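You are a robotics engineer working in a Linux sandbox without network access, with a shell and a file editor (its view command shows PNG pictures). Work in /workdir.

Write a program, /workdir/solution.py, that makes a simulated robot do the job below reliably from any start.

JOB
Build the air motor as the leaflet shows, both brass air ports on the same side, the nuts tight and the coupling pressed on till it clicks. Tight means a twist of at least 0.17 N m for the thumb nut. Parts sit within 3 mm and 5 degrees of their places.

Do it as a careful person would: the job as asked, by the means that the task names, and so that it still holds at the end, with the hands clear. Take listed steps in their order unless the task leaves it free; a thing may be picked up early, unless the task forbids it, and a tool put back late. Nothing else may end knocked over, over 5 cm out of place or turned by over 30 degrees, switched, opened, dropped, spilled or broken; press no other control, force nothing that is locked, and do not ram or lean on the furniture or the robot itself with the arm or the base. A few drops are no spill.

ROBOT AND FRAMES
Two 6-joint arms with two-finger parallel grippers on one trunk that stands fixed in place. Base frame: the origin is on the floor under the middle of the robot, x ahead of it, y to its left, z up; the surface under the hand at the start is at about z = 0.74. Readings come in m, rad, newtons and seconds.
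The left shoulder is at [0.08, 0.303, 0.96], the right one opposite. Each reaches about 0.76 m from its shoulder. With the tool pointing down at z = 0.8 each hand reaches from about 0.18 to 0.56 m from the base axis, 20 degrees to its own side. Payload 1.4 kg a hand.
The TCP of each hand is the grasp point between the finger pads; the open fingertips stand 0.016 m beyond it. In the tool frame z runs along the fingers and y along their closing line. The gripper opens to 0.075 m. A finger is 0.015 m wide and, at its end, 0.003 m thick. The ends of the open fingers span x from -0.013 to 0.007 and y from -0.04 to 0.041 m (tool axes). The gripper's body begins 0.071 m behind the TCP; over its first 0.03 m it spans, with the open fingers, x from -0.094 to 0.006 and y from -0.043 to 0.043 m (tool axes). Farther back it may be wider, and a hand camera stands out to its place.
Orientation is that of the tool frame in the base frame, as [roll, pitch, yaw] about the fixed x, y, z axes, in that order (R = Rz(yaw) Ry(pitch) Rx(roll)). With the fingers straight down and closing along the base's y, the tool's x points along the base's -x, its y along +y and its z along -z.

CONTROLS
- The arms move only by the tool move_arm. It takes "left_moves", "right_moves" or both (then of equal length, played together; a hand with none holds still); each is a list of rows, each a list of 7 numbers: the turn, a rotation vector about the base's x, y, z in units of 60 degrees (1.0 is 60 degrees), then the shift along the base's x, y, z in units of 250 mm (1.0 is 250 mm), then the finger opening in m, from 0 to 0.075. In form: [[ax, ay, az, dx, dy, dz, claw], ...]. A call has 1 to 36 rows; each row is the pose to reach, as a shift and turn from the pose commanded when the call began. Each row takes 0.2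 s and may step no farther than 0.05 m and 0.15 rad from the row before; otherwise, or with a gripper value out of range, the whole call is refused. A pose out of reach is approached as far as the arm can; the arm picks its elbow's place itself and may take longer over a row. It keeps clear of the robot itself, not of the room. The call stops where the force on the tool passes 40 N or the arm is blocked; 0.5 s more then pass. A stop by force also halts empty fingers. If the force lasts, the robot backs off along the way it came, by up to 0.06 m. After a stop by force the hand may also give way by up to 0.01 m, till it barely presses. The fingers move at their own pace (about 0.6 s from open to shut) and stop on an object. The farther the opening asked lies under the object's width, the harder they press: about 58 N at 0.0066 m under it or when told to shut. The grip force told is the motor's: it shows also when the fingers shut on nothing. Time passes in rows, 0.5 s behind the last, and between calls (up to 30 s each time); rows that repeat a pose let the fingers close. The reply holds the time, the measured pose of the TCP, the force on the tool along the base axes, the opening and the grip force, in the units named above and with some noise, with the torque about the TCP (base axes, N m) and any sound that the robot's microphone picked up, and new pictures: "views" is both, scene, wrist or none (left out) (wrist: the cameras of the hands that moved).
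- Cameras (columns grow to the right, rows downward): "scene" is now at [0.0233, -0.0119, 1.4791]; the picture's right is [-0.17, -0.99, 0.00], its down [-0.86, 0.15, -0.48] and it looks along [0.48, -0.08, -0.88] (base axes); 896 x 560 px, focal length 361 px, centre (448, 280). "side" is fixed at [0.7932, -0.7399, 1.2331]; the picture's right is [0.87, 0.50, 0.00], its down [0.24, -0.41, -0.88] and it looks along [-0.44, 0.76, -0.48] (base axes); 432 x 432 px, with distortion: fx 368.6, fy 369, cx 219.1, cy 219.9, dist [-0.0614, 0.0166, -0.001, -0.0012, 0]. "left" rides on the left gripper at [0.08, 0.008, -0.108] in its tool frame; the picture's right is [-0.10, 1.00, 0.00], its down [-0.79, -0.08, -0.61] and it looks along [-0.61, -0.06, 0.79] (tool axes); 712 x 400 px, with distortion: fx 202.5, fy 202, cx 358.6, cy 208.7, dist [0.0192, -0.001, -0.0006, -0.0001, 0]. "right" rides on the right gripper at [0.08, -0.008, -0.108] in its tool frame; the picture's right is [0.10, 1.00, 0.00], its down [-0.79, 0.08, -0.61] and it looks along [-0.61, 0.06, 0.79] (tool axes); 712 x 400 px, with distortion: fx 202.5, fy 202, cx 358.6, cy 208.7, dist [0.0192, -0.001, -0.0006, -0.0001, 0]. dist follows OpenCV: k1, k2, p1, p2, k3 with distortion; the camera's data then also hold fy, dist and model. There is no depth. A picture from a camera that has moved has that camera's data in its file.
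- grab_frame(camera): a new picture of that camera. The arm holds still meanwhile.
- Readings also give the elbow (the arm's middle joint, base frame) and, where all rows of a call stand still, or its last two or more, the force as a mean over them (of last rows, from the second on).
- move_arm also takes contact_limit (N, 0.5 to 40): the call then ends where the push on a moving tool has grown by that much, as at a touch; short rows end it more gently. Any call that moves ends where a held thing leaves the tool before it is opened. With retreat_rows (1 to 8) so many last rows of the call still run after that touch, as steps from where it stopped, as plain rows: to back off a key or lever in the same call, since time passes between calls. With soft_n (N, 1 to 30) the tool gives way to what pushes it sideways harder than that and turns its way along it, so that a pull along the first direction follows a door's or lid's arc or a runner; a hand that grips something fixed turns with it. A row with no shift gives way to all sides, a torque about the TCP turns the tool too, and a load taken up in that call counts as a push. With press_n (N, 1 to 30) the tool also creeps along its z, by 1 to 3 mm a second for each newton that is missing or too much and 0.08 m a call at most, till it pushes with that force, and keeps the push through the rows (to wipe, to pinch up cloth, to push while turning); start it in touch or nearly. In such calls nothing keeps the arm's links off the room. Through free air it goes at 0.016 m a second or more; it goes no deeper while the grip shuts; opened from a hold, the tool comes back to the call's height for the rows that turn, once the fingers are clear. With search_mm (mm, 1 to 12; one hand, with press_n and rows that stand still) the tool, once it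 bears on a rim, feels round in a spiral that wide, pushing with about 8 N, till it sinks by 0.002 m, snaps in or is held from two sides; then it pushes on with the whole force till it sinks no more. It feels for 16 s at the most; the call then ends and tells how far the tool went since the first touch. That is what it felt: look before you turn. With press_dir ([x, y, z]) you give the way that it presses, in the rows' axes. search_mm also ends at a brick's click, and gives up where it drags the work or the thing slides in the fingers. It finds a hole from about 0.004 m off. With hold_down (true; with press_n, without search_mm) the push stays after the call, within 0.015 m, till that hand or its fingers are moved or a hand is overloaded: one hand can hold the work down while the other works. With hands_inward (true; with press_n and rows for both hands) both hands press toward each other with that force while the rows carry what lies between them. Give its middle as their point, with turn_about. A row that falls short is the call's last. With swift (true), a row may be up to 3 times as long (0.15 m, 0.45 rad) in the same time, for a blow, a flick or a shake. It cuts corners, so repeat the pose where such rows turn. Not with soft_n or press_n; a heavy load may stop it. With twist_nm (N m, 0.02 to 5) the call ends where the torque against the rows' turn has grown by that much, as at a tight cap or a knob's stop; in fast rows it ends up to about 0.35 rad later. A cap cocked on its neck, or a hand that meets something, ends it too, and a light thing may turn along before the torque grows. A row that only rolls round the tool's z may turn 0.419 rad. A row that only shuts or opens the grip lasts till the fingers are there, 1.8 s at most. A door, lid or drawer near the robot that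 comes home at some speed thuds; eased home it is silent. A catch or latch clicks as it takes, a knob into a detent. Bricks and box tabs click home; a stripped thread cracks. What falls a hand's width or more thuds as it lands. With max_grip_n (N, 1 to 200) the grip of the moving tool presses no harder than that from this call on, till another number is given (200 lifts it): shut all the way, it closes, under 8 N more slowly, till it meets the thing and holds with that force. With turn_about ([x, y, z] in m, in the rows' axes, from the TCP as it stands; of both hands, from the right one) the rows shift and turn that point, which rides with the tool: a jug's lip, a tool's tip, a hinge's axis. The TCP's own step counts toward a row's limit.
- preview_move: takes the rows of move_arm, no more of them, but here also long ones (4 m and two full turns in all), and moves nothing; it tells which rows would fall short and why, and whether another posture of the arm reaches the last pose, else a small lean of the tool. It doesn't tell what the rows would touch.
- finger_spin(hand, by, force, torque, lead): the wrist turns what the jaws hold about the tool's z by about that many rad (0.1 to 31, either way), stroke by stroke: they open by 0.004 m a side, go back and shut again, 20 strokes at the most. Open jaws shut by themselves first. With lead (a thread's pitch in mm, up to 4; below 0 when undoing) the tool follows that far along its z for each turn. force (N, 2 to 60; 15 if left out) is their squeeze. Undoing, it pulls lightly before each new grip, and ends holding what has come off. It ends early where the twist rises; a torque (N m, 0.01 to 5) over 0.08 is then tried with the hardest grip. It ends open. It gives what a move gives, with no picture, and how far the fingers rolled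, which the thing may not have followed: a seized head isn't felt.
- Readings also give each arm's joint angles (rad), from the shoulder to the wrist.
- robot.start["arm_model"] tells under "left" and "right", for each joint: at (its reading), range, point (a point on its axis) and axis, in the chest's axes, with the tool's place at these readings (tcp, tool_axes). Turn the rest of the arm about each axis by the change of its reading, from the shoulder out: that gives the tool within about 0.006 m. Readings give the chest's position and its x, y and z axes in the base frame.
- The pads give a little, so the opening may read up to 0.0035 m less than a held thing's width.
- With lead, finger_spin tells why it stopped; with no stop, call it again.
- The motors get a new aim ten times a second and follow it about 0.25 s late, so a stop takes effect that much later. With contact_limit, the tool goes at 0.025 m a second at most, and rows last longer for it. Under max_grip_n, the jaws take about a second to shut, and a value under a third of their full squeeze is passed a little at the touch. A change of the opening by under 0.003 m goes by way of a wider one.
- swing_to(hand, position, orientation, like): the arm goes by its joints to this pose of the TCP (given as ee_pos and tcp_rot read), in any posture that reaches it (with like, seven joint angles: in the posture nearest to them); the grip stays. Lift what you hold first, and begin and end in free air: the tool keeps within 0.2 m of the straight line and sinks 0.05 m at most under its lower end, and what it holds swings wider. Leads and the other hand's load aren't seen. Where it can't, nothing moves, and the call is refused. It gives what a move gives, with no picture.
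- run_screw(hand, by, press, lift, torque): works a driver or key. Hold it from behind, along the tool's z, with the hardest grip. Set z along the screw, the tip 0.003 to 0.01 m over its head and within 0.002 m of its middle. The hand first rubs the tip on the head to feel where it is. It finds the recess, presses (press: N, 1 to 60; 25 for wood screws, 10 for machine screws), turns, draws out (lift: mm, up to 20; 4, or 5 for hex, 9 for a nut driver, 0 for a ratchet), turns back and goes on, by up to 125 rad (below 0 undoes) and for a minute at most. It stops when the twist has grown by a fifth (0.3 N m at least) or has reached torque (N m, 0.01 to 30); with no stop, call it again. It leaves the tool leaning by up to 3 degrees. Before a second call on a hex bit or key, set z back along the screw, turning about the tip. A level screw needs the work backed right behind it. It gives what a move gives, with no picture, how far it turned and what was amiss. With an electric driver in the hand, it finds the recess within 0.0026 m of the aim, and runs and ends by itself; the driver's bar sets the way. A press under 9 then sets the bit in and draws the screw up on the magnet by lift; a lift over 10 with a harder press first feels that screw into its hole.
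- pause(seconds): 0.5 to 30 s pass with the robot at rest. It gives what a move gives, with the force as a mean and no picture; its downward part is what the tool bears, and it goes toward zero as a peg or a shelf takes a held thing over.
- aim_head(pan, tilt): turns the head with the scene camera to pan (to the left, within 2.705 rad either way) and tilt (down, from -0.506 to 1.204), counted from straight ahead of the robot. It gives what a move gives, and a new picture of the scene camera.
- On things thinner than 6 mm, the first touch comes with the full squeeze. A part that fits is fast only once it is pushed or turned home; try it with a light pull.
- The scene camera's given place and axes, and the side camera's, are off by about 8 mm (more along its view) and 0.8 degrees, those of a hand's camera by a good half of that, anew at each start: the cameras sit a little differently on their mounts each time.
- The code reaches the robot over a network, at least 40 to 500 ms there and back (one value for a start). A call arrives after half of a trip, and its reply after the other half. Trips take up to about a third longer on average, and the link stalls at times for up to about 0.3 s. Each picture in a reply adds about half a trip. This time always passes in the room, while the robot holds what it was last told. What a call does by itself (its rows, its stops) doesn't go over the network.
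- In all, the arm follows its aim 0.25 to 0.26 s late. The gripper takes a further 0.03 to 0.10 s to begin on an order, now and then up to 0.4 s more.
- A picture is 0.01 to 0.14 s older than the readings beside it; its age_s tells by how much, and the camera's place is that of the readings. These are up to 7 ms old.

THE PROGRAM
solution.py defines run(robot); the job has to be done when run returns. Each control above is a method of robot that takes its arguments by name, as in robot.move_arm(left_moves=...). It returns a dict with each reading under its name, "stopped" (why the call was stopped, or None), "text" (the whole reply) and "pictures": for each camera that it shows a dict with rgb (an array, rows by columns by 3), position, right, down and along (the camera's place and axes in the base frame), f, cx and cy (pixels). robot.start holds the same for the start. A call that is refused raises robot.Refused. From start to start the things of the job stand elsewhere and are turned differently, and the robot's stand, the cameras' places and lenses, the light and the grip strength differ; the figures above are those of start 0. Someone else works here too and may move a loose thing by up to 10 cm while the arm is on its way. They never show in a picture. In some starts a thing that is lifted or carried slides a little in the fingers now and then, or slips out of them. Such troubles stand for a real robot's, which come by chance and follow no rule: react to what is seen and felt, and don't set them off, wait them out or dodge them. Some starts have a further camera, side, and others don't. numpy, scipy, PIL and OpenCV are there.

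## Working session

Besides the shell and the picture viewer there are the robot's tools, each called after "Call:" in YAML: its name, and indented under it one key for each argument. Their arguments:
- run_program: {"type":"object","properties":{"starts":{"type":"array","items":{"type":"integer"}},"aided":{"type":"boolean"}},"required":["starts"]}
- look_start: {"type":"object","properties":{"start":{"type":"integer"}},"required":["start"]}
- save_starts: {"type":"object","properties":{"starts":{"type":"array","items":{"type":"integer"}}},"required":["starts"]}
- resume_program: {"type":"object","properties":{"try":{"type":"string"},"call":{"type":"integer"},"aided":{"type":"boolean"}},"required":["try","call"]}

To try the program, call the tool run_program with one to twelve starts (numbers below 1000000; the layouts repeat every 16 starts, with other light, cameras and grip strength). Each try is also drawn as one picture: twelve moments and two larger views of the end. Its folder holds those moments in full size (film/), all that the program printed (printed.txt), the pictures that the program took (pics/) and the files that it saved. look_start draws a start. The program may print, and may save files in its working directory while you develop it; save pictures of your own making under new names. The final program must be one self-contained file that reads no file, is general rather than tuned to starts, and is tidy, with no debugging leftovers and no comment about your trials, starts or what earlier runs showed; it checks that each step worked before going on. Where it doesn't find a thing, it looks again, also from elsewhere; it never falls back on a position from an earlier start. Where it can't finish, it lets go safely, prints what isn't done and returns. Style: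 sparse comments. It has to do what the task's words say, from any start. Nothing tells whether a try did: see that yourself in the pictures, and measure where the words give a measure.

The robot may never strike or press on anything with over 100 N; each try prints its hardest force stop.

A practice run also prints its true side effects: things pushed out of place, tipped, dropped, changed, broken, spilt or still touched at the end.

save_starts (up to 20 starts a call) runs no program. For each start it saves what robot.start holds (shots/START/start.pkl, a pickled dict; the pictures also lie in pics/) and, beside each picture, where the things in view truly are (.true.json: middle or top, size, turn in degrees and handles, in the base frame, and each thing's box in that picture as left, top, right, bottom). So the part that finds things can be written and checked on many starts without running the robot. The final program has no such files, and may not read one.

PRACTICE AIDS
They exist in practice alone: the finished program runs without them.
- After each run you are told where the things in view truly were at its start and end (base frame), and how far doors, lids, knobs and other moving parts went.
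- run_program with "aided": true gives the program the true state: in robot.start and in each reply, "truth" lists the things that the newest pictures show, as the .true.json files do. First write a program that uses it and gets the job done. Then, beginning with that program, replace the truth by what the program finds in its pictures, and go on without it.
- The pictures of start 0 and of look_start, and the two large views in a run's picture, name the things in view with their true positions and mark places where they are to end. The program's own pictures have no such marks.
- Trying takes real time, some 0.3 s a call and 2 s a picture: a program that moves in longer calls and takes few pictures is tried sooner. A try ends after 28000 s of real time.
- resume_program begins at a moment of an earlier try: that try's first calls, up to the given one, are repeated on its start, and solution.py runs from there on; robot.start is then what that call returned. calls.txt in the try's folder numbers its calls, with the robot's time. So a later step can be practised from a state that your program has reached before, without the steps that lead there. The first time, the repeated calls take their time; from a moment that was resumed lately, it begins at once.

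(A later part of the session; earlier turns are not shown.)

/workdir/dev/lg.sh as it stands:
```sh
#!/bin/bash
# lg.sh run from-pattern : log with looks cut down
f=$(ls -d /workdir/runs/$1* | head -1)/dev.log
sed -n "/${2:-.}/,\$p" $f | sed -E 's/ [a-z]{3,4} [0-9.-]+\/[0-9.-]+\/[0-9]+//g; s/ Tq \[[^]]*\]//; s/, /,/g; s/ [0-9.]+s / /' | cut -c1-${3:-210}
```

Call:
run_program:
  starts: [223,100,101,102,103,104,105,106,107]
  aided: true

```text
start 223: the program ran to its end; ended at 292 s after 147 calls; force stops 0; side effects: none; picture: runs/054_start223/film.png
truly, at the start (base frame, m): motor base middle [0.503, 0.047, 0.781], turned -1.0 degrees; motor cylinder middle [0.39, 0.286, 0.76], turned 170.0 degrees; slotted rotor middle [0.43, 0.401, 0.779], turned -75.0 degrees; end plate middle [0.377, -0.01, 0.747], turned -18.0 degrees; ball bearing middle [0.528, 0.312, 0.765], turned -91.0 degrees; ball bearing middle [0.525, 0.245, 0.77], turned -90.0 degrees; fibre vane middle [0.52, -0.05, 0.765], turned 0.0 degrees; fibre vane middle [0.52, -0.09, 0.765], turned 0.0 degrees; fibre vane middle [0.52, -0.13, 0.765], turned 0.0 degrees; fibre vane middle [0.52, -0.17, 0.765], turned 0.0 degrees; thumb nut middle [0.382, -0.079, 0.753], turned -178.0 degrees; thumb nut middle [0.604, -0.136, 0.753], turned 94.0 degrees; drive coupling middle [0.463, 0.218, 0.756], turned 100.0 degrees
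truly, at the end (base frame, m): motor base middle [0.341, 0.004, 0.781], turned 90.0 degrees; motor cylinder middle [0.341, 0.004, 0.776], turned 90.0 degrees; slotted rotor middle [0.43, 0.401, 0.779], turned -75.0 degrees; end plate middle [0.344, -0.194, 0.747], turned -119.0 degrees; ball bearing middle [0.528, 0.312, 0.765], turned -91.0 degrees; ball bearing middle [0.339, 0.004, 0.752], turned 165.0 degrees; fibre vane middle [0.52, -0.05, 0.765], turned 0.0 degrees; fibre vane middle [0.52, -0.09, 0.765], turned 0.0 degrees; fibre vane middle [0.52, -0.13, 0.765], turned 0.0 degrees; fibre vane middle [0.52, -0.17, 0.765], turned 0.0 degrees; thumb nut middle [0.382, -0.079, 0.753], turned -178.0 degrees; thumb nut middle [0.604, -0.136, 0.753], turned 94.0 degrees; drive coupling middle [0.463, 0.218, 0.756], turned 100.0 degrees
223 set()
ok placing the base
ok the lower bearing
ok the cylinder
DONE

start 100: the program ran to its end; ended at 351 s after 196 calls; force stops 0; side effects: none; picture: runs/054_start100/film.png
truly, at the start (base frame, m): motor base middle [0.547, 0.023, 0.781], turned 19.0 degrees; motor cylinder middle [0.367, 0.156, 0.76], turned -72.0 degrees; slotted rotor middle [0.381, 0.283, 0.779], turned 139.0 degrees; end plate middle [0.427, -0.051, 0.747], turned -164.0 degrees; ball bearing middle [0.525, 0.194, 0.77], turned -98.0 degrees; ball bearing middle [0.525, 0.145, 0.77], turned -90.0 degrees; fibre vane middle [0.52, -0.15, 0.765], turned 0.0 degrees; fibre vane middle [0.52, -0.19, 0.765], turned 0.0 degrees; fibre vane middle [0.52, -0.23, 0.765], turned 0.0 degrees; fibre vane middle [0.52, -0.27, 0.765], turned 0.0 degrees; thumb nut middle [0.436, -0.251, 0.753], turned -169.0 degrees; thumb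 nut middle [0.267, -0.066, 0.753], turned -32.0 degrees; drive coupling middle [0.41, 0.346, 0.756], turned 3.0 degrees
truly, at the end (base frame, m): motor base middle [0.332, 0.001, 0.781], turned 89.0 degrees; motor cylinder middle [0.332, 0.001, 0.776], turned 89.0 degrees; slotted rotor middle [0.318, 0.004, 0.813], turned 90.0 degrees; end plate middle [0.427, -0.051, 0.747], turned -164.0 degrees; ball bearing middle [0.525, 0.194, 0.77], turned -98.0 degrees; ball bearing middle [0.331, 0.001, 0.76], turned -97.0 degrees; fibre vane middle [0.52, -0.15, 0.765], turned 0.0 degrees; fibre vane middle [0.52, -0.19, 0.765], turned 0.0 degrees; fibre vane middle [0.52, -0.23, 0.765], turned 0.0 degrees; fibre vane middle [0.52, -0.27, 0.765], turned 0.0 degrees; thumb nut middle [0.436, -0.251, 0.753], turned -169.0 degrees; thumb nut middle [0.267, -0.066, 0.753], turned -32.0 degrees; drive coupling middle [0.41, 0.346, 0.756], turned 3.0 degrees
100 {'bearing1', 'coupling', 'rotor', 'bearing2'}
ok placing the base
ok the lower bearing
ok the cylinder
FAILED at 3 Trouble('no hand can take the rotor')

start 101: the program ran to its end; ended at 369 s after 199 calls; force stops 0; side effects: none; picture: runs/054_start101/film.png
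truly, at the start (base frame, m): motor base middle [0.408, 0.246, 0.781], turned 79.0 degrees; motor cylinder middle [0.303, 0.403, 0.76], turned -7.0 degrees; slotted rotor middle [0.26, 0.231, 0.779], turned -134.0 degrees; end plate middle [0.334, 0.122, 0.747], turned 117.0 degrees; ball bearing middle [0.521, 0.436, 0.76], turned -100.0 degrees; ball bearing middle [0.525, 0.345, 0.77], turned -90.0 degrees; fibre vane middle [0.52, 0.05, 0.765], turned 0.0 degrees; fibre vane middle [0.52, 0.01, 0.765], turned 0.0 degrees; fibre vane middle [0.52, -0.03, 0.765], turned 0.0 degrees; fibre vane middle [0.52, -0.07, 0.765], turned 0.0 degrees; thumb nut middle [0.575, 0.225, 0.753], turned -76.0 degrees; thumb nut middle [0.604, 0.003, 0.753], turned 15.0 degrees; drive coupling middle [0.587, 0.388, 0.756], turned -66.0 degrees
truly, at the end (base frame, m): motor base middle [0.347, 0.001, 0.781], turned 93.0 degrees; motor cylinder middle [0.347, 0.001, 0.776], turned 93.0 degrees; slotted rotor middle [0.26, 0.231, 0.779], turned -134.0 degrees; end plate middle [0.334, 0.122, 0.747], turned 117.0 degrees; ball bearing middle [0.521, 0.436, 0.76], turned -100.0 degrees; ball bearing middle [0.345, 0.001, 0.752], turned -166.0 degrees; fibre vane middle [0.52, 0.05, 0.765], turned 0.0 degrees; fibre vane middle [0.52, 0.01, 0.765], turned 0.0 degrees; fibre vane middle [0.52, -0.03, 0.765], turned 0.0 degrees; fibre vane middle [0.52, -0.07, 0.765], turned 0.0 degrees; thumb nut middle [0.575, 0.225, 0.753], turned -76.0 degrees; thumb nut middle [0.604, 0.003, 0.753], turned 15.0 degrees; drive coupling middle [0.587, 0.388, 0.756], turned -66.0 degrees
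101 {'nut', 'plate', 'cylinder'}
ok placing the base
ok the lower bearing
FAILED at 2 Trouble('no hand can take the cylinder')

start 102: the program ran to its end; ended at 537 s after 327 calls; force stops 0; side effects: none; picture: runs/054_start102/film.png
truly, at the start (base frame, m): motor base middle [0.691, 0.292, 0.781], turned -123.0 degrees; motor cylinder middle [0.451, 0.045, 0.76], turned -160.0 degrees; slotted rotor middle [0.433, 0.223, 0.779], turned 90.0 degrees; end plate middle [0.267, -0.016, 0.747], turned 77.0 degrees; ball bearing middle [0.525, 0.234, 0.76], turned -92.0 degrees; ball bearing middle [0.525, 0.145, 0.77], turned -90.0 degrees; fibre vane middle [0.52, -0.15, 0.765], turned 0.0 degrees; fibre vane middle [0.52, -0.19, 0.765], turned 0.0 degrees; fibre vane middle [0.52, -0.23, 0.765], turned 0.0 degrees; fibre vane middle [0.52, -0.27, 0.765], turned 0.0 degrees; thumb nut middle [0.334, -0.184, 0.753], turned 69.0 degrees; thumb nut middle [0.587, -0.335, 0.753], turned -92.0 degrees; drive coupling middle [0.338, 0.042, 0.756], turned -179.0 degrees
truly, at the end (base frame, m): motor base middle [0.359, -0.042, 0.781], turned 91.0 degrees; motor cylinder middle [0.359, -0.043, 0.776], turned 91.0 degrees; slotted rotor middle [0.357, -0.043, 0.786], turned 91.0 degrees; end plate middle [0.365, -0.043, 0.823], turned 91.0 degrees; ball bearing middle [0.525, 0.234, 0.76], turned -92.0 degrees; ball bearing middle [0.357, -0.043, 0.752], turned 123.0 degrees; fibre vane middle [0.52, -0.15, 0.765], turned 0.0 degrees; fibre vane middle [0.52, -0.19, 0.765], turned 0.0 degrees; fibre vane middle [0.52, -0.23, 0.765], turned 0.0 degrees; fibre vane middle [0.52, -0.27, 0.765], turned 0.0 degrees; thumb nut middle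 [0.334, -0.184, 0.753], turned 69.0 degrees; thumb nut middle [0.587, -0.335, 0.753], turned -92.0 degrees; drive coupling middle [0.338, 0.042, 0.756], turned -179.0 degrees
102 {'plate', 'nut', 'rotor'}
ok placing the base
ok the lower bearing
ok the cylinder
ok the rotor
FAILED at 4 Lost('the plate is not to be seen')

start 103: the program ran to its end; ended at 577 s after 286 calls; force stops 0; side effects: none; picture: runs/054_start103/film.png
truly, at the start (base frame, m): motor base middle [0.504, -0.004, 0.781], turned -161.0 degrees; motor cylinder middle [0.542, 0.105, 0.76], turned -1.0 degrees; slotted rotor middle [0.362, 0.329, 0.779], turned 73.0 degrees; end plate middle [0.409, -0.201, 0.747], turned -102.0 degrees; ball bearing middle [0.524, 0.281, 0.76], turned -89.0 degrees; ball bearing middle [0.525, 0.195, 0.77], turned -90.0 degrees; fibre vane middle [0.52, -0.1, 0.765], turned 0.0 degrees; fibre vane middle [0.52, -0.14, 0.765], turned 0.0 degrees; fibre vane middle [0.52, -0.18, 0.765], turned 0.0 degrees; fibre vane middle [0.52, -0.22, 0.765], turned 0.0 degrees; thumb nut middle [0.477, -0.291, 0.753], turned 66.0 degrees; thumb nut middle [0.617, -0.362, 0.753], turned 103.0 degrees; drive coupling middle [0.686, 0.227, 0.756], turned -179.0 degrees
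truly, at the end (base frame, m): motor base middle [0.34, -0.001, 0.781], turned 90.0 degrees; motor cylinder middle [0.34, -0.001, 0.776], turned 90.0 degrees; slotted rotor middle [0.338, -0.001, 0.786], turned 0.0 degrees; end plate middle [0.339, -0.001, 0.803], turned -90.0 degrees; ball bearing middle [0.524, 0.281, 0.76], turned -89.0 degrees; ball bearing middle [0.338, -0.001, 0.752], turned -104.0 degrees; fibre vane middle [0.52, -0.1, 0.765], turned 0.0 degrees; fibre vane middle [0.52, -0.14, 0.765], turned 0.0 degrees; fibre vane middle [0.52, -0.18, 0.765], turned 0.0 degrees; fibre vane middle [0.52, -0.22, 0.765], turned 0.0 degrees; thumb nut middle [0.477, -0.291, 0.753], turned 66.0 degrees; thumb nut middle [0.617, -0.362, 0.753], turned 103.0 degrees; drive coupling middle [0.686, 0.227, 0.756], turned -179.0 degrees; leaflet middle [0.74, -0.053, 0.873], turned -89.0 degrees
103 {'bearing2', 'plate', 'coupling'}
ok placing the base
ok the lower bearing
ok the cylinder
ok the rotor
FAILED at 4 Lost('the plate is not to be seen')

start 104: the program ran to its end; ended at 781 s after 358 calls; force stops 1, the hardest at 40 N; side effects: none; picture: runs/054_start104/film.png
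truly, at the start (base frame, m): motor base middle [0.423, 0.248, 0.781], turned 56.0 degrees; motor cylinder middle [0.426, -0.067, 0.76], turned -51.0 degrees; slotted rotor middle [0.537, 0.116, 0.779], turned -54.0 degrees; end plate middle [0.414, -0.292, 0.747], turned -35.0 degrees; ball bearing middle [0.575, 0.245, 0.77], turned -90.0 degrees; ball bearing middle [0.575, 0.195, 0.77], turned -90.0 degrees; fibre vane middle [0.57, -0.1, 0.765], turned 0.0 degrees; fibre vane middle [0.57, -0.14, 0.765], turned 0.0 degrees; fibre vane middle [0.57, -0.18, 0.765], turned 0.0 degrees; fibre vane middle [0.57, -0.22, 0.765], turned 0.0 degrees; thumb nut middle [0.627, -0.122, 0.753], turned -146.0 degrees; thumb nut middle [0.5, -0.207, 0.753], turned -168.0 degrees; drive coupling middle [0.364, 0.063, 0.756], turned 130.0 degrees
truly, at the end (base frame, m): motor base middle [0.325, -0.022, 0.781], turned 90.0 degrees; motor cylinder middle [0.325, -0.022, 0.776], turned 90.0 degrees; slotted rotor middle [0.324, -0.022, 0.786], turned -90.0 degrees; end plate middle [0.324, -0.022, 0.803], turned 90.0 degrees; ball bearing middle [0.325, -0.039, 0.818], turned 151.0 degrees; ball bearing middle [0.324, -0.022, 0.752], turned -146.0 degrees; fibre vane middle [0.57, -0.1, 0.765], turned 0.0 degrees; fibre vane middle [0.57, -0.14, 0.765], turned 0.0 degrees; fibre vane middle [0.57, -0.18, 0.765], turned 0.0 degrees; fibre vane middle [0.57, -0.22, 0.765], turned 0.0 degrees; thumb nut middle [0.627, -0.122, 0.753], turned -146.0 degrees; thumb nut middle [0.5, -0.207, 0.753], turned -168.0 degrees; drive coupling middle [0.364, 0.063, 0.756], turned 130.0 degrees
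104 {'nut', 'coupling', 'bearing2'}
ok placing the base
ok the lower bearing
ok the cylinder
ok the rotor
ok the end plate
FAILED at 5 Lost('the bearing is not to be seen')

start 105: the program ran to its end; ended at 639 s after 381 calls; force stops 0; side effects: none; picture: runs/054_start105/film.png
truly, at the start (base frame, m): motor base middle [0.583, -0.276, 0.781], turned 114.0 degrees; motor cylinder middle [0.368, -0.187, 0.76], turned -91.0 degrees; slotted rotor middle [0.589, 0.004, 0.779], turned -167.0 degrees; end plate middle [0.437, -0.417, 0.747], turned 158.0 degrees; ball bearing middle [0.53, 0.114, 0.76], turned -96.0 degrees; ball bearing middle [0.525, 0.045, 0.77], turned -90.0 degrees; fibre vane middle [0.52, -0.25, 0.765], turned 0.0 degrees; fibre vane middle [0.52, -0.29, 0.765], turned 0.0 degrees; fibre vane middle [0.52, -0.33, 0.765], turned 0.0 degrees; fibre vane middle [0.52, -0.37, 0.765], turned 0.0 degrees; thumb nut middle [0.257, -0.292, 0.753], turned -161.0 degrees; thumb nut middle [0.464, -0.099, 0.753], turned 123.0 degrees; drive coupling middle [0.423, 0.04, 0.756], turned 1.0 degrees
truly, at the end (base frame, m): motor base middle [0.346, 0.007, 0.781], turned 90.0 degrees; motor cylinder middle [0.346, 0.007, 0.776], turned 90.0 degrees; slotted rotor middle [0.345, 0.007, 0.786], turned -179.0 degrees; end plate middle [0.345, 0.007, 0.803], turned -90.0 degrees; ball bearing middle [0.345, 0.007, 0.806], turned 156.0 degrees; ball bearing middle [0.345, 0.007, 0.752], turned -146.0 degrees; fibre vane middle [0.52, -0.25, 0.765], turned 0.0 degrees; fibre vane middle [0.52, -0.29, 0.765], turned 0.0 degrees; fibre vane middle [0.52, -0.33, 0.765], turned 0.0 degrees; fibre vane middle [0.52, -0.37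, 0.765], turned 0.0 degrees; thumb nut middle [0.257, -0.292, 0.753], turned -161.0 degrees; thumb nut middle [0.345, -0.025, 0.829], turned -150.0 degrees; drive coupling middle [0.343, 0.005, 0.838], turned 62.0 degrees
105 {'nut', 'coupling'}
ok placing the base
ok the lower bearing
ok the cylinder
ok the rotor
ok the end plate
ok the upper bearing
ok starting nut 1
FAILED at 7 Lost('the coupling is not to be seen')

start 106: the program ran to its end; ended at 695 s after 387 calls; force stops 0; side effects: vm vane1 is still touched; picture: runs/054_start106/film.png
truly, at the start (base frame, m): motor base middle [0.415, 0.008, 0.781], turned -118.0 degrees; motor cylinder middle [0.325, 0.196, 0.76], turned -126.0 degrees; slotted rotor middle [0.487, 0.294, 0.779], turned -174.0 degrees; end plate middle [0.461, 0.124, 0.747], turned -92.0 degrees; ball bearing middle [0.354, 0.389, 0.76], turned -40.0 degrees; ball bearing middle [0.41, 0.332, 0.77], turned -45.0 degrees; fibre vane middle [0.615, 0.12, 0.765], turned 45.0 degrees; fibre vane middle [0.643, 0.092, 0.765], turned 45.0 degrees; fibre vane middle [0.672, 0.063, 0.765], turned 45.0 degrees; fibre vane middle [0.7, 0.035, 0.765], turned 45.0 degrees; thumb nut middle [0.561, -0.199, 0.753], turned -33.0 degrees; thumb nut middle [0.634, 0.186, 0.753], turned -35.0 degrees; drive coupling middle [0.42, 0.217, 0.756], turned 22.0 degrees; leaflet middle [0.633, 0.397, 0.873], turned -44.0 degrees
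truly, at the end (base frame, m): motor base middle [0.35, 0.009, 0.781], turned 88.0 degrees; motor cylinder middle [0.35, 0.009, 0.776], turned 88.0 degrees; slotted rotor middle [0.349, 0.009, 0.786], turned -151.0 degrees; end plate middle [0.461, 0.124, 0.747], turned -92.0 degrees; ball bearing middle [0.354, 0.389, 0.76], turned -40.0 degrees; ball bearing middle [0.348, 0.009, 0.752], turned -146.0 degrees; fibre vane middle [0.337, 0.003, 0.775], turned 30.0 degrees; fibre vane middle [0.337, 0.004, 0.814], turned 31.0 degrees; fibre vane middle [0.672, 0.063, 0.765], turned 45.0 degrees; fibre vane middle [0.7, 0.035, 0.765], turned 45.0 degrees; thumb nut middle [0.561, -0.199, 0.753], turned -33.0 degrees; thumb nut middle [0.634, 0.186, 0.753], turned -35.0 degrees; drive coupling middle [0.42, 0.217, 0.756], turned 22.0 degrees; leaflet middle [0.633, 0.397, 0.873], turned -44.0 degrees
106 {'vane'}
ok placing the base
ok the lower bearing
ok the cylinder
ok the rotor
FAILED at 4 Trouble('the vane does not go in')

start 107: the program ran to its end; ended at 395 s after 197 calls; force stops 1, the hardest at 40 N; side effects: none; picture: runs/054_start107/film.png
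truly, at the start (base frame, m): motor base middle [0.386, -0.144, 0.781], turned -15.0 degrees; motor cylinder middle [0.433, 0.088, 0.76], turned -44.0 degrees; slotted rotor middle [0.532, 0.09, 0.779], turned 129.0 degrees; end plate middle [0.609, -0.336, 0.747], turned 78.0 degrees; ball bearing middle [0.523, 0.22, 0.76], turned -80.0 degrees; ball bearing middle [0.527, 0.169, 0.76], turned -87.0 degrees; fibre vane middle [0.52, -0.15, 0.765], turned 0.0 degrees; fibre vane middle [0.52, -0.19, 0.765], turned 0.0 degrees; fibre vane middle [0.52, -0.23, 0.765], turned 0.0 degrees; fibre vane middle [0.52, -0.27, 0.765], turned 0.0 degrees; thumb nut middle [0.364, -0.392, 0.753], turned -43.0 degrees; thumb nut middle [0.472, -0.001, 0.753], turned -87.0 degrees; drive coupling middle [0.341, 0.37, 0.756], turned 110.0 degrees
truly, at the end (base frame, m): motor base middle [0.342, 0.003, 0.781], turned 89.0 degrees; motor cylinder middle [0.342, 0.003, 0.776], turned 88.0 degrees; slotted rotor middle [0.532, 0.09, 0.779], turned 129.0 degrees; end plate middle [0.609, -0.336, 0.747], turned 78.0 degrees; ball bearing middle [0.523, 0.22, 0.76], turned -80.0 degrees; ball bearing middle [0.34, 0.003, 0.752], turned -169.0 degrees; fibre vane middle [0.52, -0.15, 0.765], turned 0.0 degrees; fibre vane middle [0.52, -0.19, 0.765], turned 0.0 degrees; fibre vane middle [0.52, -0.23, 0.765], turned 0.0 degrees; fibre vane middle [0.52, -0.27, 0.765], turned 0.0 degrees; thumb nut middle [0.364, -0.392, 0.753], turned -43.0 degrees; thumb nut middle [0.472, -0.001, 0.753], turned -87.0 degrees; drive coupling middle [0.341, 0.37, 0.756], turned 110.0 degrees; leaflet middle [0.76, 0.095, 0.873], turned -80.0 degrees
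107 {'vane', 'cylinder', 'bearing1'}
ok placing the base
ok the lower bearing
FAILED at 2 Lost('the cylinder is not to be seen')
```

```bash
cd /workdir; grep -E "TROUBLE|FOUND" runs/054_start223/dev.log | cut -c1-200; for s in 100 101 102 103; do echo "=== $s"; dev/lg.sh 054_start$s DROP 190 | grep -vE "CHECKPOINT|^  |Traceback" | grep -vE "look h" | head -0; sed -n '/DROP/,$p' runs/054_start$s/dev.log | grep -E "DROP|TROUBLE|FOUND|INSPECT|STEP|PICK|rests|  bearing |press|FLIP" | sed 's/, /,/g' | cut -c1-200 | head -24; done
```

```text
=== 100
  63  121.2 DROP bearing1 [345.6,-5.8,837.8] yaw -45.3 lean 1.0
  65  123.7 TROUBLE Lost('dropped') 
  70  132.2   FOUND bearing [345.6,-5.8,837.8] yaw -45.2 lean 1.0 -> [338.4,-0.1,761.1] yaw -2.9 lean 27.0 1.11
  73  140.0   rests [338.5,-1.1,756.0] yaw -0.0 lean 0.0 0.61/0.81 [339.7,-1.0,753.1] yaw -0.0 lean 0.0 0.59/0.80
  75  143.8   rests [338.6,-1.4,756.0] yaw 0.0 lean 0.0 0.62/0.79 [339.8,-1.4,753.1] yaw 0.0 lean 0.0 0.56/0.74
  75  143.8   bearing [338.5,-2.3,756.0] yaw -0.0 lean 0.4
  80  156.5   press [4.6,-7.7,0.1] read-cmd [7.5,-0.0,20.5] F [-0.4,2.3,7.7] Tq [0.1,0.23,0.01] gap 0.0161
  86  161.8 INSPECT bearing False [0.0,0.0,0.0] yaw -0.0 lean 0.0
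  92  172.9   press [1.7,0.4,6.8] read-cmd [14.7,-14.8,25.0] F [1.0,-1.5,9.8] Tq [0.16,0.13,0.06] gap 0.0154
  98  178.3 INSPECT bearing False [0.0,0.0,0.0] yaw -0.0 lean 0.0
 104  189.9   press [2.5,0.4,8.6] read-cmd [21.8,-21.2,35.7] F [0.7,-1.0,13.6] Tq [0.17,0.09,0.01] gap 0.0154
 110  195.4 INSPECT bearing False [0.0,0.0,0.0] yaw -0.0 lean 0.0
 113  197.9 INSPECT bearing False [0.0,0.0,0.0] yaw -0.0 lean 0.0
 115  204.1 INSPECT bearing True [0.0,0.1,-5.4] yaw 0.0 lean 2.3
 115  204.1 STEP the cylinder
 115  204.1 PICK cylinder left 0.94 [375.2,155.0,772.0] yaw 74.8 lean 179.5 [338.2,-0.8,788.0] yaw -123.9 lean 180.0
 149  255.5 INSPECT cylinder True [0.2,-0.1,-0.5] yaw -0.1 lean 0.8
 149  255.5 STEP the rotor
 149  255.5 PICK rotor left 0.68 [389.3,282.5,810.9] yaw -160.9 lean 179.8 [338.7,-0.3,818.3] yaw 149.3 lean 180.0
 163  276.0 DROP rotor [339.6,-1.1,834.2] yaw -0.8 lean 0.5
 165  278.8 TROUBLE Lost('dropped') 
 169  295.4   FOUND rotor [339.4,-1.3,834.1] yaw -0.8 lean 0.4 -> [331.6,-8.4,757.9] yaw -148.0 lean 90.0 0.75
 174  308.6 PICK rotor right 1.03 [344.8,-47.0,765.0] yaw -71.1 lean 132.0 [360.0,-207.0,780.8] yaw 90.0 lean 138.0
 178  313.0 TROUBLE Lost('the rotor is not to be seen') 
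=== 101
 172  293.8 DROP cylinder [340.5,-1.7,846.5] yaw 91.3 lean 0.5
 174  296.8 TROUBLE Lost('dropped') 
 176  302.9   FOUND cylinder [340.6,-1.8,846.6] yaw 91.3 lean 0.5 -> [348.6,-1.5,740.1] yaw 92.6 lean 0.2 1.30
 180  311.5   FOUND cylinder [348.4,-1.4,740.1] yaw 93.0 lean 0.2 -> [358.0,1.7,767.0] yaw 63.6 lean 90.0 0.80
 183  322.5 TROUBLE Trouble('no hand can take the cylinder') 
 185  330.7   FOUND cylinder [356.9,0.5,767.0] yaw 64.5 lean 90.0 -> [348.5,-1.4,740.1] yaw 92.9 lean 0.2 1.29
 189  339.9   FOUND cylinder [348.4,-1.4,740.1] yaw 93.7 lean 0.2 -> [363.4,9.4,767.0] yaw 60.2 lean 90.1 0.79
 192  350.2 TROUBLE Trouble('no hand can take the cylinder') 
 197  362.4 TROUBLE Trouble('no hand can take the cylinder') 
 198  365.4 TROUBLE Trouble('no hand can take the cylinder') 
 199  368.4 TROUBLE Trouble('no hand can take the cylinder') 
=== 102
 159  251.6 DROP rotor [355.1,-43.2,835.7] yaw -0.1 lean 0.5
 161  254.2 TROUBLE Lost('dropped') 
 163  259.9   FOUND base [360.0,-40.2,740.0] yaw 90.4 lean 0.1 -> [355.4,-43.3,740.0] yaw 90.5 lean 0.1 1.22
 165  267.0   FOUND rotor [355.1,-43.2,835.7] yaw -0.1 lean 0.5 -> [369.3,231.7,757.9] yaw -46.3 lean 90.0 1.03
 168  275.9   FOUND rotor [370.1,231.8,757.9] yaw -48.1 lean 90.0 -> [370.8,230.6,757.7] yaw -82.4 lean 89.8 0.95
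 170  278.1 PICK rotor left 0.99 [377.4,193.9,766.7] yaw 99.6 lean 147.2 [355.6,207.6,778.7] yaw 120.0 lean 123.0
 194  312.3   FOUND rotor [360.2,199.8,740.0] yaw -59.7 lean 0.0 -> [361.6,198.8,739.9] yaw 26.1 lean 0.4 0.77
 196  314.7 PICK rotor left 0.74 [360.0,199.6,811.0] yaw 159.8 lean 169.7 [354.8,-42.8,818.4] yaw 135.5 lean 169.9
 240  381.7 INSPECT rotor True [0.0,0.2,0.2] yaw -0.1 lean 0.4
 240  381.7 STEP the end plate
 240  381.7 PICK plate right 1.36 [265.4,-16.4,758.5] yaw -103.0 lean 179.9 [355.2,-42.7,814.5] yaw -89.1 lean 179.9
 255  407.7 DROP plate [356.3,-39.7,846.5] yaw 90.8 lean 0.7
 257  410.2 TROUBLE Lost('dropped') 
 262  418.7   FOUND plate [356.3,-39.7,846.5] yaw 90.8 lean 0.7 -> [453.2,-604.0,740.2] yaw 28.9 lean 0.0 0.79
 267  428.9 PICK plate right 1.16 [449.1,-604.7,758.8] yaw 179.6 lean 170.0 [355.0,-43.6,814.5] yaw -119.0 lean 170.0
 271  434.1 TROUBLE Lost('the plate is not to be seen') 
 276  442.4   FOUND plate [450.3,-604.7,740.2] yaw 29.7 lean 0.0 -> [451.0,-602.3,740.1] yaw 29.3 lean 0.0 0.88
 281  452.4 PICK plate right 1.21 [444.8,-602.5,758.6] yaw 59.1 lean 180.0 [355.6,-43.0,814.4] yaw -58.9 lean 179.9
 285  460.3 TROUBLE Lost('the plate is not to be seen') 
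 290  470.5   FOUND plate [442.8,-602.7,740.1] yaw 28.1 lean 0.0 -> [446.7,-603.9,740.2] yaw 29.4 lean 0.0 0.80
 295  480.5 PICK plate right 1.26 [440.2,-603.8,758.7] yaw -121.0 lean 180.0 [355.8,-43.0,814.4] yaw -58.9 lean 179.9
 299  485.6 TROUBLE Lost('the plate is not to be seen') 
 304  494.1   FOUND plate [440.2,-603.8,740.2] yaw 29.0 lean 0.0 -> [449.3,-602.3,740.1] yaw 29.9 lean 0.0 0.83
 309  503.9 PICK plate right 1.51 [442.1,-600.7,759.0] yaw 60.1 lean 160.0 [356.8,-44.5,814.8] yaw -58.8 lean 160.1
=== 103
 184  305.0 DROP plate [338.8,4.0,849.3] yaw 90.6 lean 0.9
 186  308.2 TROUBLE Lost('dropped') 
 188  314.3   FOUND plate [338.9,3.7,849.2] yaw 90.6 lean 0.8 -> [365.5,1.2,740.0] yaw 90.1 lean 0.0 1.37
 191  322.1   FOUND plate [365.7,1.0,740.0] yaw 89.4 lean 0.0 -> [385.3,57.0,740.2] yaw 87.5 lean 0.1 1.02
 194  332.3   FOUND plate [386.4,51.4,740.2] yaw 77.9 lean 0.1 -> [374.8,2.4,740.1] yaw 83.4 lean 0.1 0.77
 196  339.8   FOUND plate [377.1,2.7,740.1] yaw 90.1 lean 0.1 -> [289.3,-44.8,740.1] yaw 87.1 lean 0.1 0.95
 199  350.1   FOUND plate [287.2,-43.1,740.1] yaw 89.9 lean 0.1 -> [345.2,49.3,740.0] yaw 135.1 lean 0.0 0.98
 202  360.1   FOUND plate [345.2,49.3,740.0] yaw 135.1 lean 0.0 -> [346.3,-53.4,740.0] yaw 121.4 lean 0.0 0.84
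 202  360.1 PICK plate left 1.24 [344.5,-53.5,758.5] yaw 99.0 lean 180.0 [338.3,1.9,814.5] yaw 60.4 lean 179.9
 206  367.2 TROUBLE Lost('the plate is not to be seen') 
 211  377.7   FOUND plate [344.5,-53.6,740.0] yaw 129.0 lean 0.0 -> [365.5,1.4,740.0] yaw 90.1 lean 0.0 1.37
 214  385.6   FOUND plate [365.7,1.2,740.0] yaw 89.4 lean 0.0 -> [383.2,57.9,740.2] yaw 87.3 lean 0.1 0.98
 217  395.9   FOUND plate [384.1,52.2,740.2] yaw 77.8 lean 0.1 -> [376.7,2.1,740.1] yaw 92.3 lean 0.1 0.80
 219  403.6   FOUND plate [376.7,2.1,740.1] yaw 92.3 lean 0.1 -> [289.9,-43.9,740.1] yaw 87.4 lean 0.1 0.95
 222  413.8   FOUND plate [288.0,-42.9,740.1] yaw 91.2 lean 0.1 -> [348.6,58.0,740.1] yaw 148.7 lean 0.0 0.87
 225  423.8 PICK plate left 1.23 [360.0,104.7,758.6] yaw -176.1 lean 180.0 [338.3,1.6,814.5] yaw 120.3 lean 179.9
 229  431.1 TROUBLE Lost('the plate is not to be seen') 
 234  440.6   FOUND plate [360.0,104.6,740.1] yaw 153.9 lean 0.0 -> [365.5,1.1,740.0] yaw 90.2 lean 0.0 1.37
 237  448.5   FOUND plate [365.7,0.9,740.0] yaw 89.3 lean 0.0 -> [384.1,55.9,740.2] yaw 88.1 lean 0.1 0.96
 240  458.2   FOUND plate [385.7,49.3,740.2] yaw 77.7 lean 0.1 -> [374.5,3.8,740.1] yaw 83.6 lean 0.1 0.91
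 242  464.9   FOUND plate [374.5,3.8,740.1] yaw 83.6 lean 0.1 -> [291.5,-50.1,740.2] yaw 90.9 lean 0.0 1.01
 245  475.6   FOUND plate [288.1,-44.8,740.2] yaw 90.6 lean 0.0 -> [348.9,58.5,740.1] yaw 148.1 lean 0.0 0.92
 248  485.0 PICK plate right 2.25 [351.9,81.2,758.6] yaw -53.5 lean 180.0 [338.3,1.4,814.5] yaw -119.8 lean 179.9
 253  498.3 TROUBLE Lost('the plate is not to be seen') 
```

```bash
cd /workdir; for s in 104 105 106 107; do echo "=== $s"; sed -n '/DROP/,$p' runs/054_start$s/dev.log | grep -E "DROP|TROUBLE|FOUND|INSPECT|STEP|PICK|rests|  bearing |press|FLIP" | sed 's/, /,/g' | cut -c1-200 | head -24; done; python3 - <<'E'
import cv2,numpy as np,glob,os,re
ims=[]
for s in range(100,108):
    P=sorted(glob.glob('runs/054_start%d/pics/*.png'%s),key=lambda p:int(os.path.basename(p).split('_')[0]))
    a=[p for p in P if 'scene' in p][-1]; b=[p for p in P if 'scene' not in p][-1]
    im=np.hstack([cv2.resize(cv2.imread(a)[240:340,390:510],(360,300),interpolation=cv2.INTER_CUBIC),cv2.imread(b)[0:300,156:556]])
    ims.append(cv2.putText(im,str(s),(5,18),0,0.6,(0,0,255),2))
cv2.imwrite('/tmp/a.png',np.vstack([np.hstack(ims[i:i+2]) for i in range(0,8,2)]))
E
```

```text
=== 104
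 267  535.4 DROP bearing2 [320.3,-21.9,846.3] yaw -45.1 lean 0.4
 269  539.6 TROUBLE Lost('dropped') 
 274  554.1   rests [320.4,-21.8,846.1] yaw -45.1 lean 0.4 0.24/0.19
 276  558.6   rests [320.4,-21.8,846.1] yaw -45.1 lean 0.4 0.22/0.18
 278  565.1   rests [320.4,-21.8,846.1] yaw -45.1 lean 0.4 0.39/0.48
 278  565.1   FOUND bearing [320.4,-21.8,846.1] yaw -45.1 lean 0.4 -> [357.1,-54.7,760.0] yaw -2.9 lean 27.0 0.79
 280  572.1   rests [367.7,-62.3,740.0] yaw -0.0 lean 0.0 0.05/0.05 [325.6,-40.1,810.0] yaw -0.0 lean 0.0 0.44/0.40
 282  577.2   rests [367.5,-62.1,740.0] yaw -0.0 lean 0.0 0.49/0.46 [325.4,-39.9,810.0] yaw -0.0 lean 0.0 0.37/0.56
 282  577.2   FOUND bearing [357.4,-55.1,759.8] yaw -2.9 lean 26.5 -> [404.7,-35.7,740.2] yaw 0.0 lean 0.0 0.92
 282  577.2 PICK bearing right 0.69 [412.5,-35.3,754.9] yaw -150.0 lean 178.6 [320.6,-21.5,832.1] yaw -135.1 lean 179.9
 286  587.1 TROUBLE Lost('the bearing is not to be seen') 
 291  599.0   FOUND bearing [411.9,-35.1,734.4] yaw -0.0 lean 1.4 -> [347.5,-40.3,760.3] yaw -2.9 lean 27.0 1.34
 294  606.6   rests [349.1,-39.4,810.0] yaw -0.0 lean 0.0 0.07/0.06
 296  611.2   rests [349.1,-39.4,810.0] yaw -0.0 lean 0.0 0.20/0.16
 298  617.4   rests [349.1,-39.4,810.0] yaw -0.0 lean 0.0 0.30/0.37
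 298  617.4   FOUND bearing [347.5,-40.3,760.3] yaw -2.9 lean 27.0 -> [398.3,-86.3,740.3] yaw -0.0 lean 0.0 0.79
 300  624.3   rests [398.3,-86.3,740.0] yaw -0.0 lean 0.0 0.03/0.03
 302  629.3   rests [398.3,-86.3,740.0] yaw -0.0 lean 0.0 0.04/0.04
 302  629.3   FOUND bearing [398.3,-86.3,740.3] yaw -0.0 lean 0.0 -> [342.2,-20.4,761.8] yaw -0.0 lean 27.0 0.99
 302  629.3 TROUBLE Trouble('no hand can take the bearing') 
 307  645.2   FOUND bearing [342.2,-20.4,761.8] yaw -0.0 lean 27.0 -> [347.3,-40.3,760.4] yaw -2.9 lean 27.0 1.34
 310  652.7   rests [348.9,-39.4,810.0] yaw -0.0 lean 0.0 0.07/0.06
 312  657.2   rests [348.9,-39.4,810.0] yaw -0.0 lean 0.0 0.24/0.20
 314  663.4   rests [348.9,-39.4,810.0] yaw -0.0 lean 0.0 0.29/0.37
=== 105
 241  392.6 DROP nut [339.8,-29.8,845.1] yaw 15.0 lean 0.4
 243  395.4 TROUBLE Lost('dropped') 
 245  401.2   FOUND nut [339.9,-29.7,845.0] yaw 15.0 lean 0.4 -> [224.5,24.6,751.9] yaw -169.1 lean 90.0 1.12
 247  406.7   FOUND nut [224.5,24.6,751.9] yaw -167.7 lean 90.0 -> [225.0,22.9,751.9] yaw -119.1 lean 90.1 1.21
 249  409.0 PICK nut left 1.17 [236.8,47.9,760.1] yaw -117.2 lean 141.9 [357.9,208.0,766.5] yaw 105.0 lean 128.0
 273  444.8   FOUND nut [359.0,200.1,740.0] yaw -75.0 lean 0.0 -> [359.2,200.5,739.9] yaw 0.1 lean 0.2 1.30
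 275  447.0 PICK nut left 0.56 [358.7,201.2,771.9] yaw 165.1 lean 179.8 [342.2,-31.3,848.6] yaw 134.6 lean 179.9
 301  478.8 INSPECT nut True [-0.0,0.0,5.8] yaw -0.0 lean 0.4
 301  478.8 STEP the coupling
 301  478.8 PICK coupling right 0.78 [420.7,32.6,766.1] yaw 180.0 lean 169.9 [341.9,-0.2,846.1] yaw -120.0 lean 170.1
 316  504.6 DROP coupling [341.7,-0.9,853.4] yaw 59.8 lean 0.6
 318  507.3 TROUBLE Lost('dropped') 
 326  524.9 PICK coupling left 0.79 [341.3,-0.1,879.5] yaw 134.9 lean 169.9 [342.3,1.3,846.1] yaw 89.8 lean 169.9
 331  536.8 TROUBLE Lost('the coupling is not to be seen') 
 339  554.3 PICK coupling left 0.84 [341.7,0.2,879.5] yaw 104.9 lean 169.6 [342.3,1.4,846.1] yaw 89.8 lean 169.9
 344  566.3 TROUBLE Lost('the coupling is not to be seen') 
 352  583.1 PICK coupling right 0.86 [341.2,-0.9,879.5] yaw -150.2 lean 170.5 [342.2,-0.2,846.1] yaw -90.2 lean 170.1
 356  589.3 TROUBLE Lost('the coupling is not to be seen') 
 364  606.0 PICK coupling right 0.91 [341.8,-1.4,879.5] yaw -90.3 lean 170.4 [342.2,-0.2,846.1] yaw -90.2 lean 170.1
 368  610.7 TROUBLE Lost('the coupling is not to be seen') 
 376  627.3 PICK coupling left 0.97 [341.1,-0.3,879.6] yaw 164.9 lean 170.2 [342.4,1.4,846.1] yaw 74.8 lean 169.9
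 381  639.2 TROUBLE Lost('the coupling is not to be seen') 
=== 106
 173  281.5 DROP vane [327.0,-11.4,838.1] yaw 34.8 lean 0.3
 175  284.2 TROUBLE Lost('dropped') 
 180  292.9   FOUND vane [327.1,-11.4,838.1] yaw 34.8 lean 0.3 -> [358.2,377.5,740.0] yaw 89.9 lean 0.0 0.87
 201  327.7 TROUBLE Trouble('no hand can bring the vane to its place') 
 224  366.7 PICK vane right 3.83 [634.3,75.9,785.4] yaw -134.4 lean 119.8 [314.7,14.4,815.4] yaw 146.0 lean 119.9
 266  450.1 TROUBLE Trouble('the vane does not go in') 
 285  478.9 PICK vane right 2.06 [239.9,-440.2,950.0] yaw -179.9 lean 179.8 [314.3,-19.3,814.8] yaw -145.2 lean 120.4
 315  542.6 TROUBLE Trouble('the vane does not go in') 
 321  556.0 PICK vane right 2.98 [239.8,-439.9,950.4] yaw 179.7 lean 179.7 [318.0,-15.1,814.7] yaw -147.3 lean 120.1
 351  618.3 TROUBLE Trouble('the vane does not go in') 
 357  631.7 PICK vane right 3.91 [239.3,-439.7,948.7] yaw 179.9 lean 179.7 [320.8,-11.9,814.7] yaw -148.0 lean 119.9
 387  695.2 TROUBLE Trouble('the vane does not go in') 
=== 107
  66  125.7 DROP bearing1 [343.2,0.2,836.3] yaw -14.9 lean 0.3
  68  128.2 TROUBLE Lost('dropped') 
  73  136.8   FOUND bearing [343.0,0.2,836.4] yaw -14.9 lean 0.3 -> [339.7,2.1,760.4] yaw -2.9 lean 27.0 0.91
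  76  144.4   rests [339.8,1.3,756.0] yaw -0.0 lean 0.0 0.52/0.59 [341.3,1.3,752.6] yaw -0.0 lean 0.0 0.53/0.61
  78  148.4   rests [339.8,1.3,756.0] yaw -0.0 lean 0.0 0.49/0.61 [341.2,1.3,752.6] yaw -0.0 lean 0.0 0.51/0.62
  80  154.2   rests [339.8,1.3,756.0] yaw -0.0 lean 0.0 0.57/0.75 [341.2,1.3,752.6] yaw -0.0 lean 0.0 0.54/0.72
  82  159.2   rests [339.8,1.3,756.0] yaw -0.0 lean 0.0 0.51/0.60 [341.2,1.3,752.6] yaw -0.0 lean 0.0 0.53/0.63
  84  163.6   rests [339.8,1.3,756.0] yaw -0.0 lean 0.0 0.59/0.66 [341.2,1.3,752.6] yaw -0.0 lean 0.0 0.56/0.65
  89  170.8   press [2.2,-1.4,-1.9] read-cmd [0.0,0.0,0.0] F [0.3,-0.2,0.8] Tq [0.04,0.06,-0.05] gap 0.0156
  93  174.3 INSPECT bearing True [-0.0,-0.1,0.1] yaw 0.0 lean 1.3
  93  174.3 STEP the cylinder
  93  174.3 PICK cylinder left 0.91 [435.7,86.9,772.0] yaw 102.3 lean 179.8 [341.1,2.0,788.0] yaw -122.8 lean 180.0
 114  204.1 DROP cylinder [341.9,2.7,843.9] yaw 90.4 lean 0.6
 116  206.7 TROUBLE Lost('dropped') 
 119  213.6   FOUND cylinder [341.9,2.6,843.9] yaw 90.4 lean 0.6 -> [348.4,2.1,740.1] yaw 88.1 lean 0.2 1.26
 125  226.6 PICK cylinder right 1.51 [347.7,1.4,772.2] yaw -123.8 lean 169.9 [340.7,1.4,788.1] yaw -122.8 lean 170.0
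 130  239.1 TROUBLE Lost('the cylinder is not to be seen') 
 135  248.8   FOUND cylinder [348.3,2.1,740.1] yaw 89.2 lean 0.2 -> [348.4,2.2,740.1] yaw 88.2 lean 0.2 1.26
 141  261.0 PICK cylinder left 1.54 [348.1,2.1,772.1] yaw 122.2 lean 179.8 [341.1,2.0,788.0] yaw 123.2 lean 180.0
 148  271.9 TROUBLE Lost('the cylinder is not to be seen') 
 153  281.7   FOUND cylinder [348.0,1.7,740.1] yaw 88.8 lean 0.2 -> [348.4,2.3,740.1] yaw 88.1 lean 0.2 1.26
 155  288.3   FOUND cylinder [348.4,2.3,740.1] yaw 87.4 lean 0.2 -> [351.8,-4.5,740.3] yaw 88.1 lean 0.6 0.80
 160  302.7 PICK cylinder right 1.60 [350.9,-3.4,772.3] yaw -59.1 lean 179.4 [341.2,2.2,788.0] yaw -56.8 lean 180.0
 164  308.2 TROUBLE Lost('the cylinder is not to be seen') 
```

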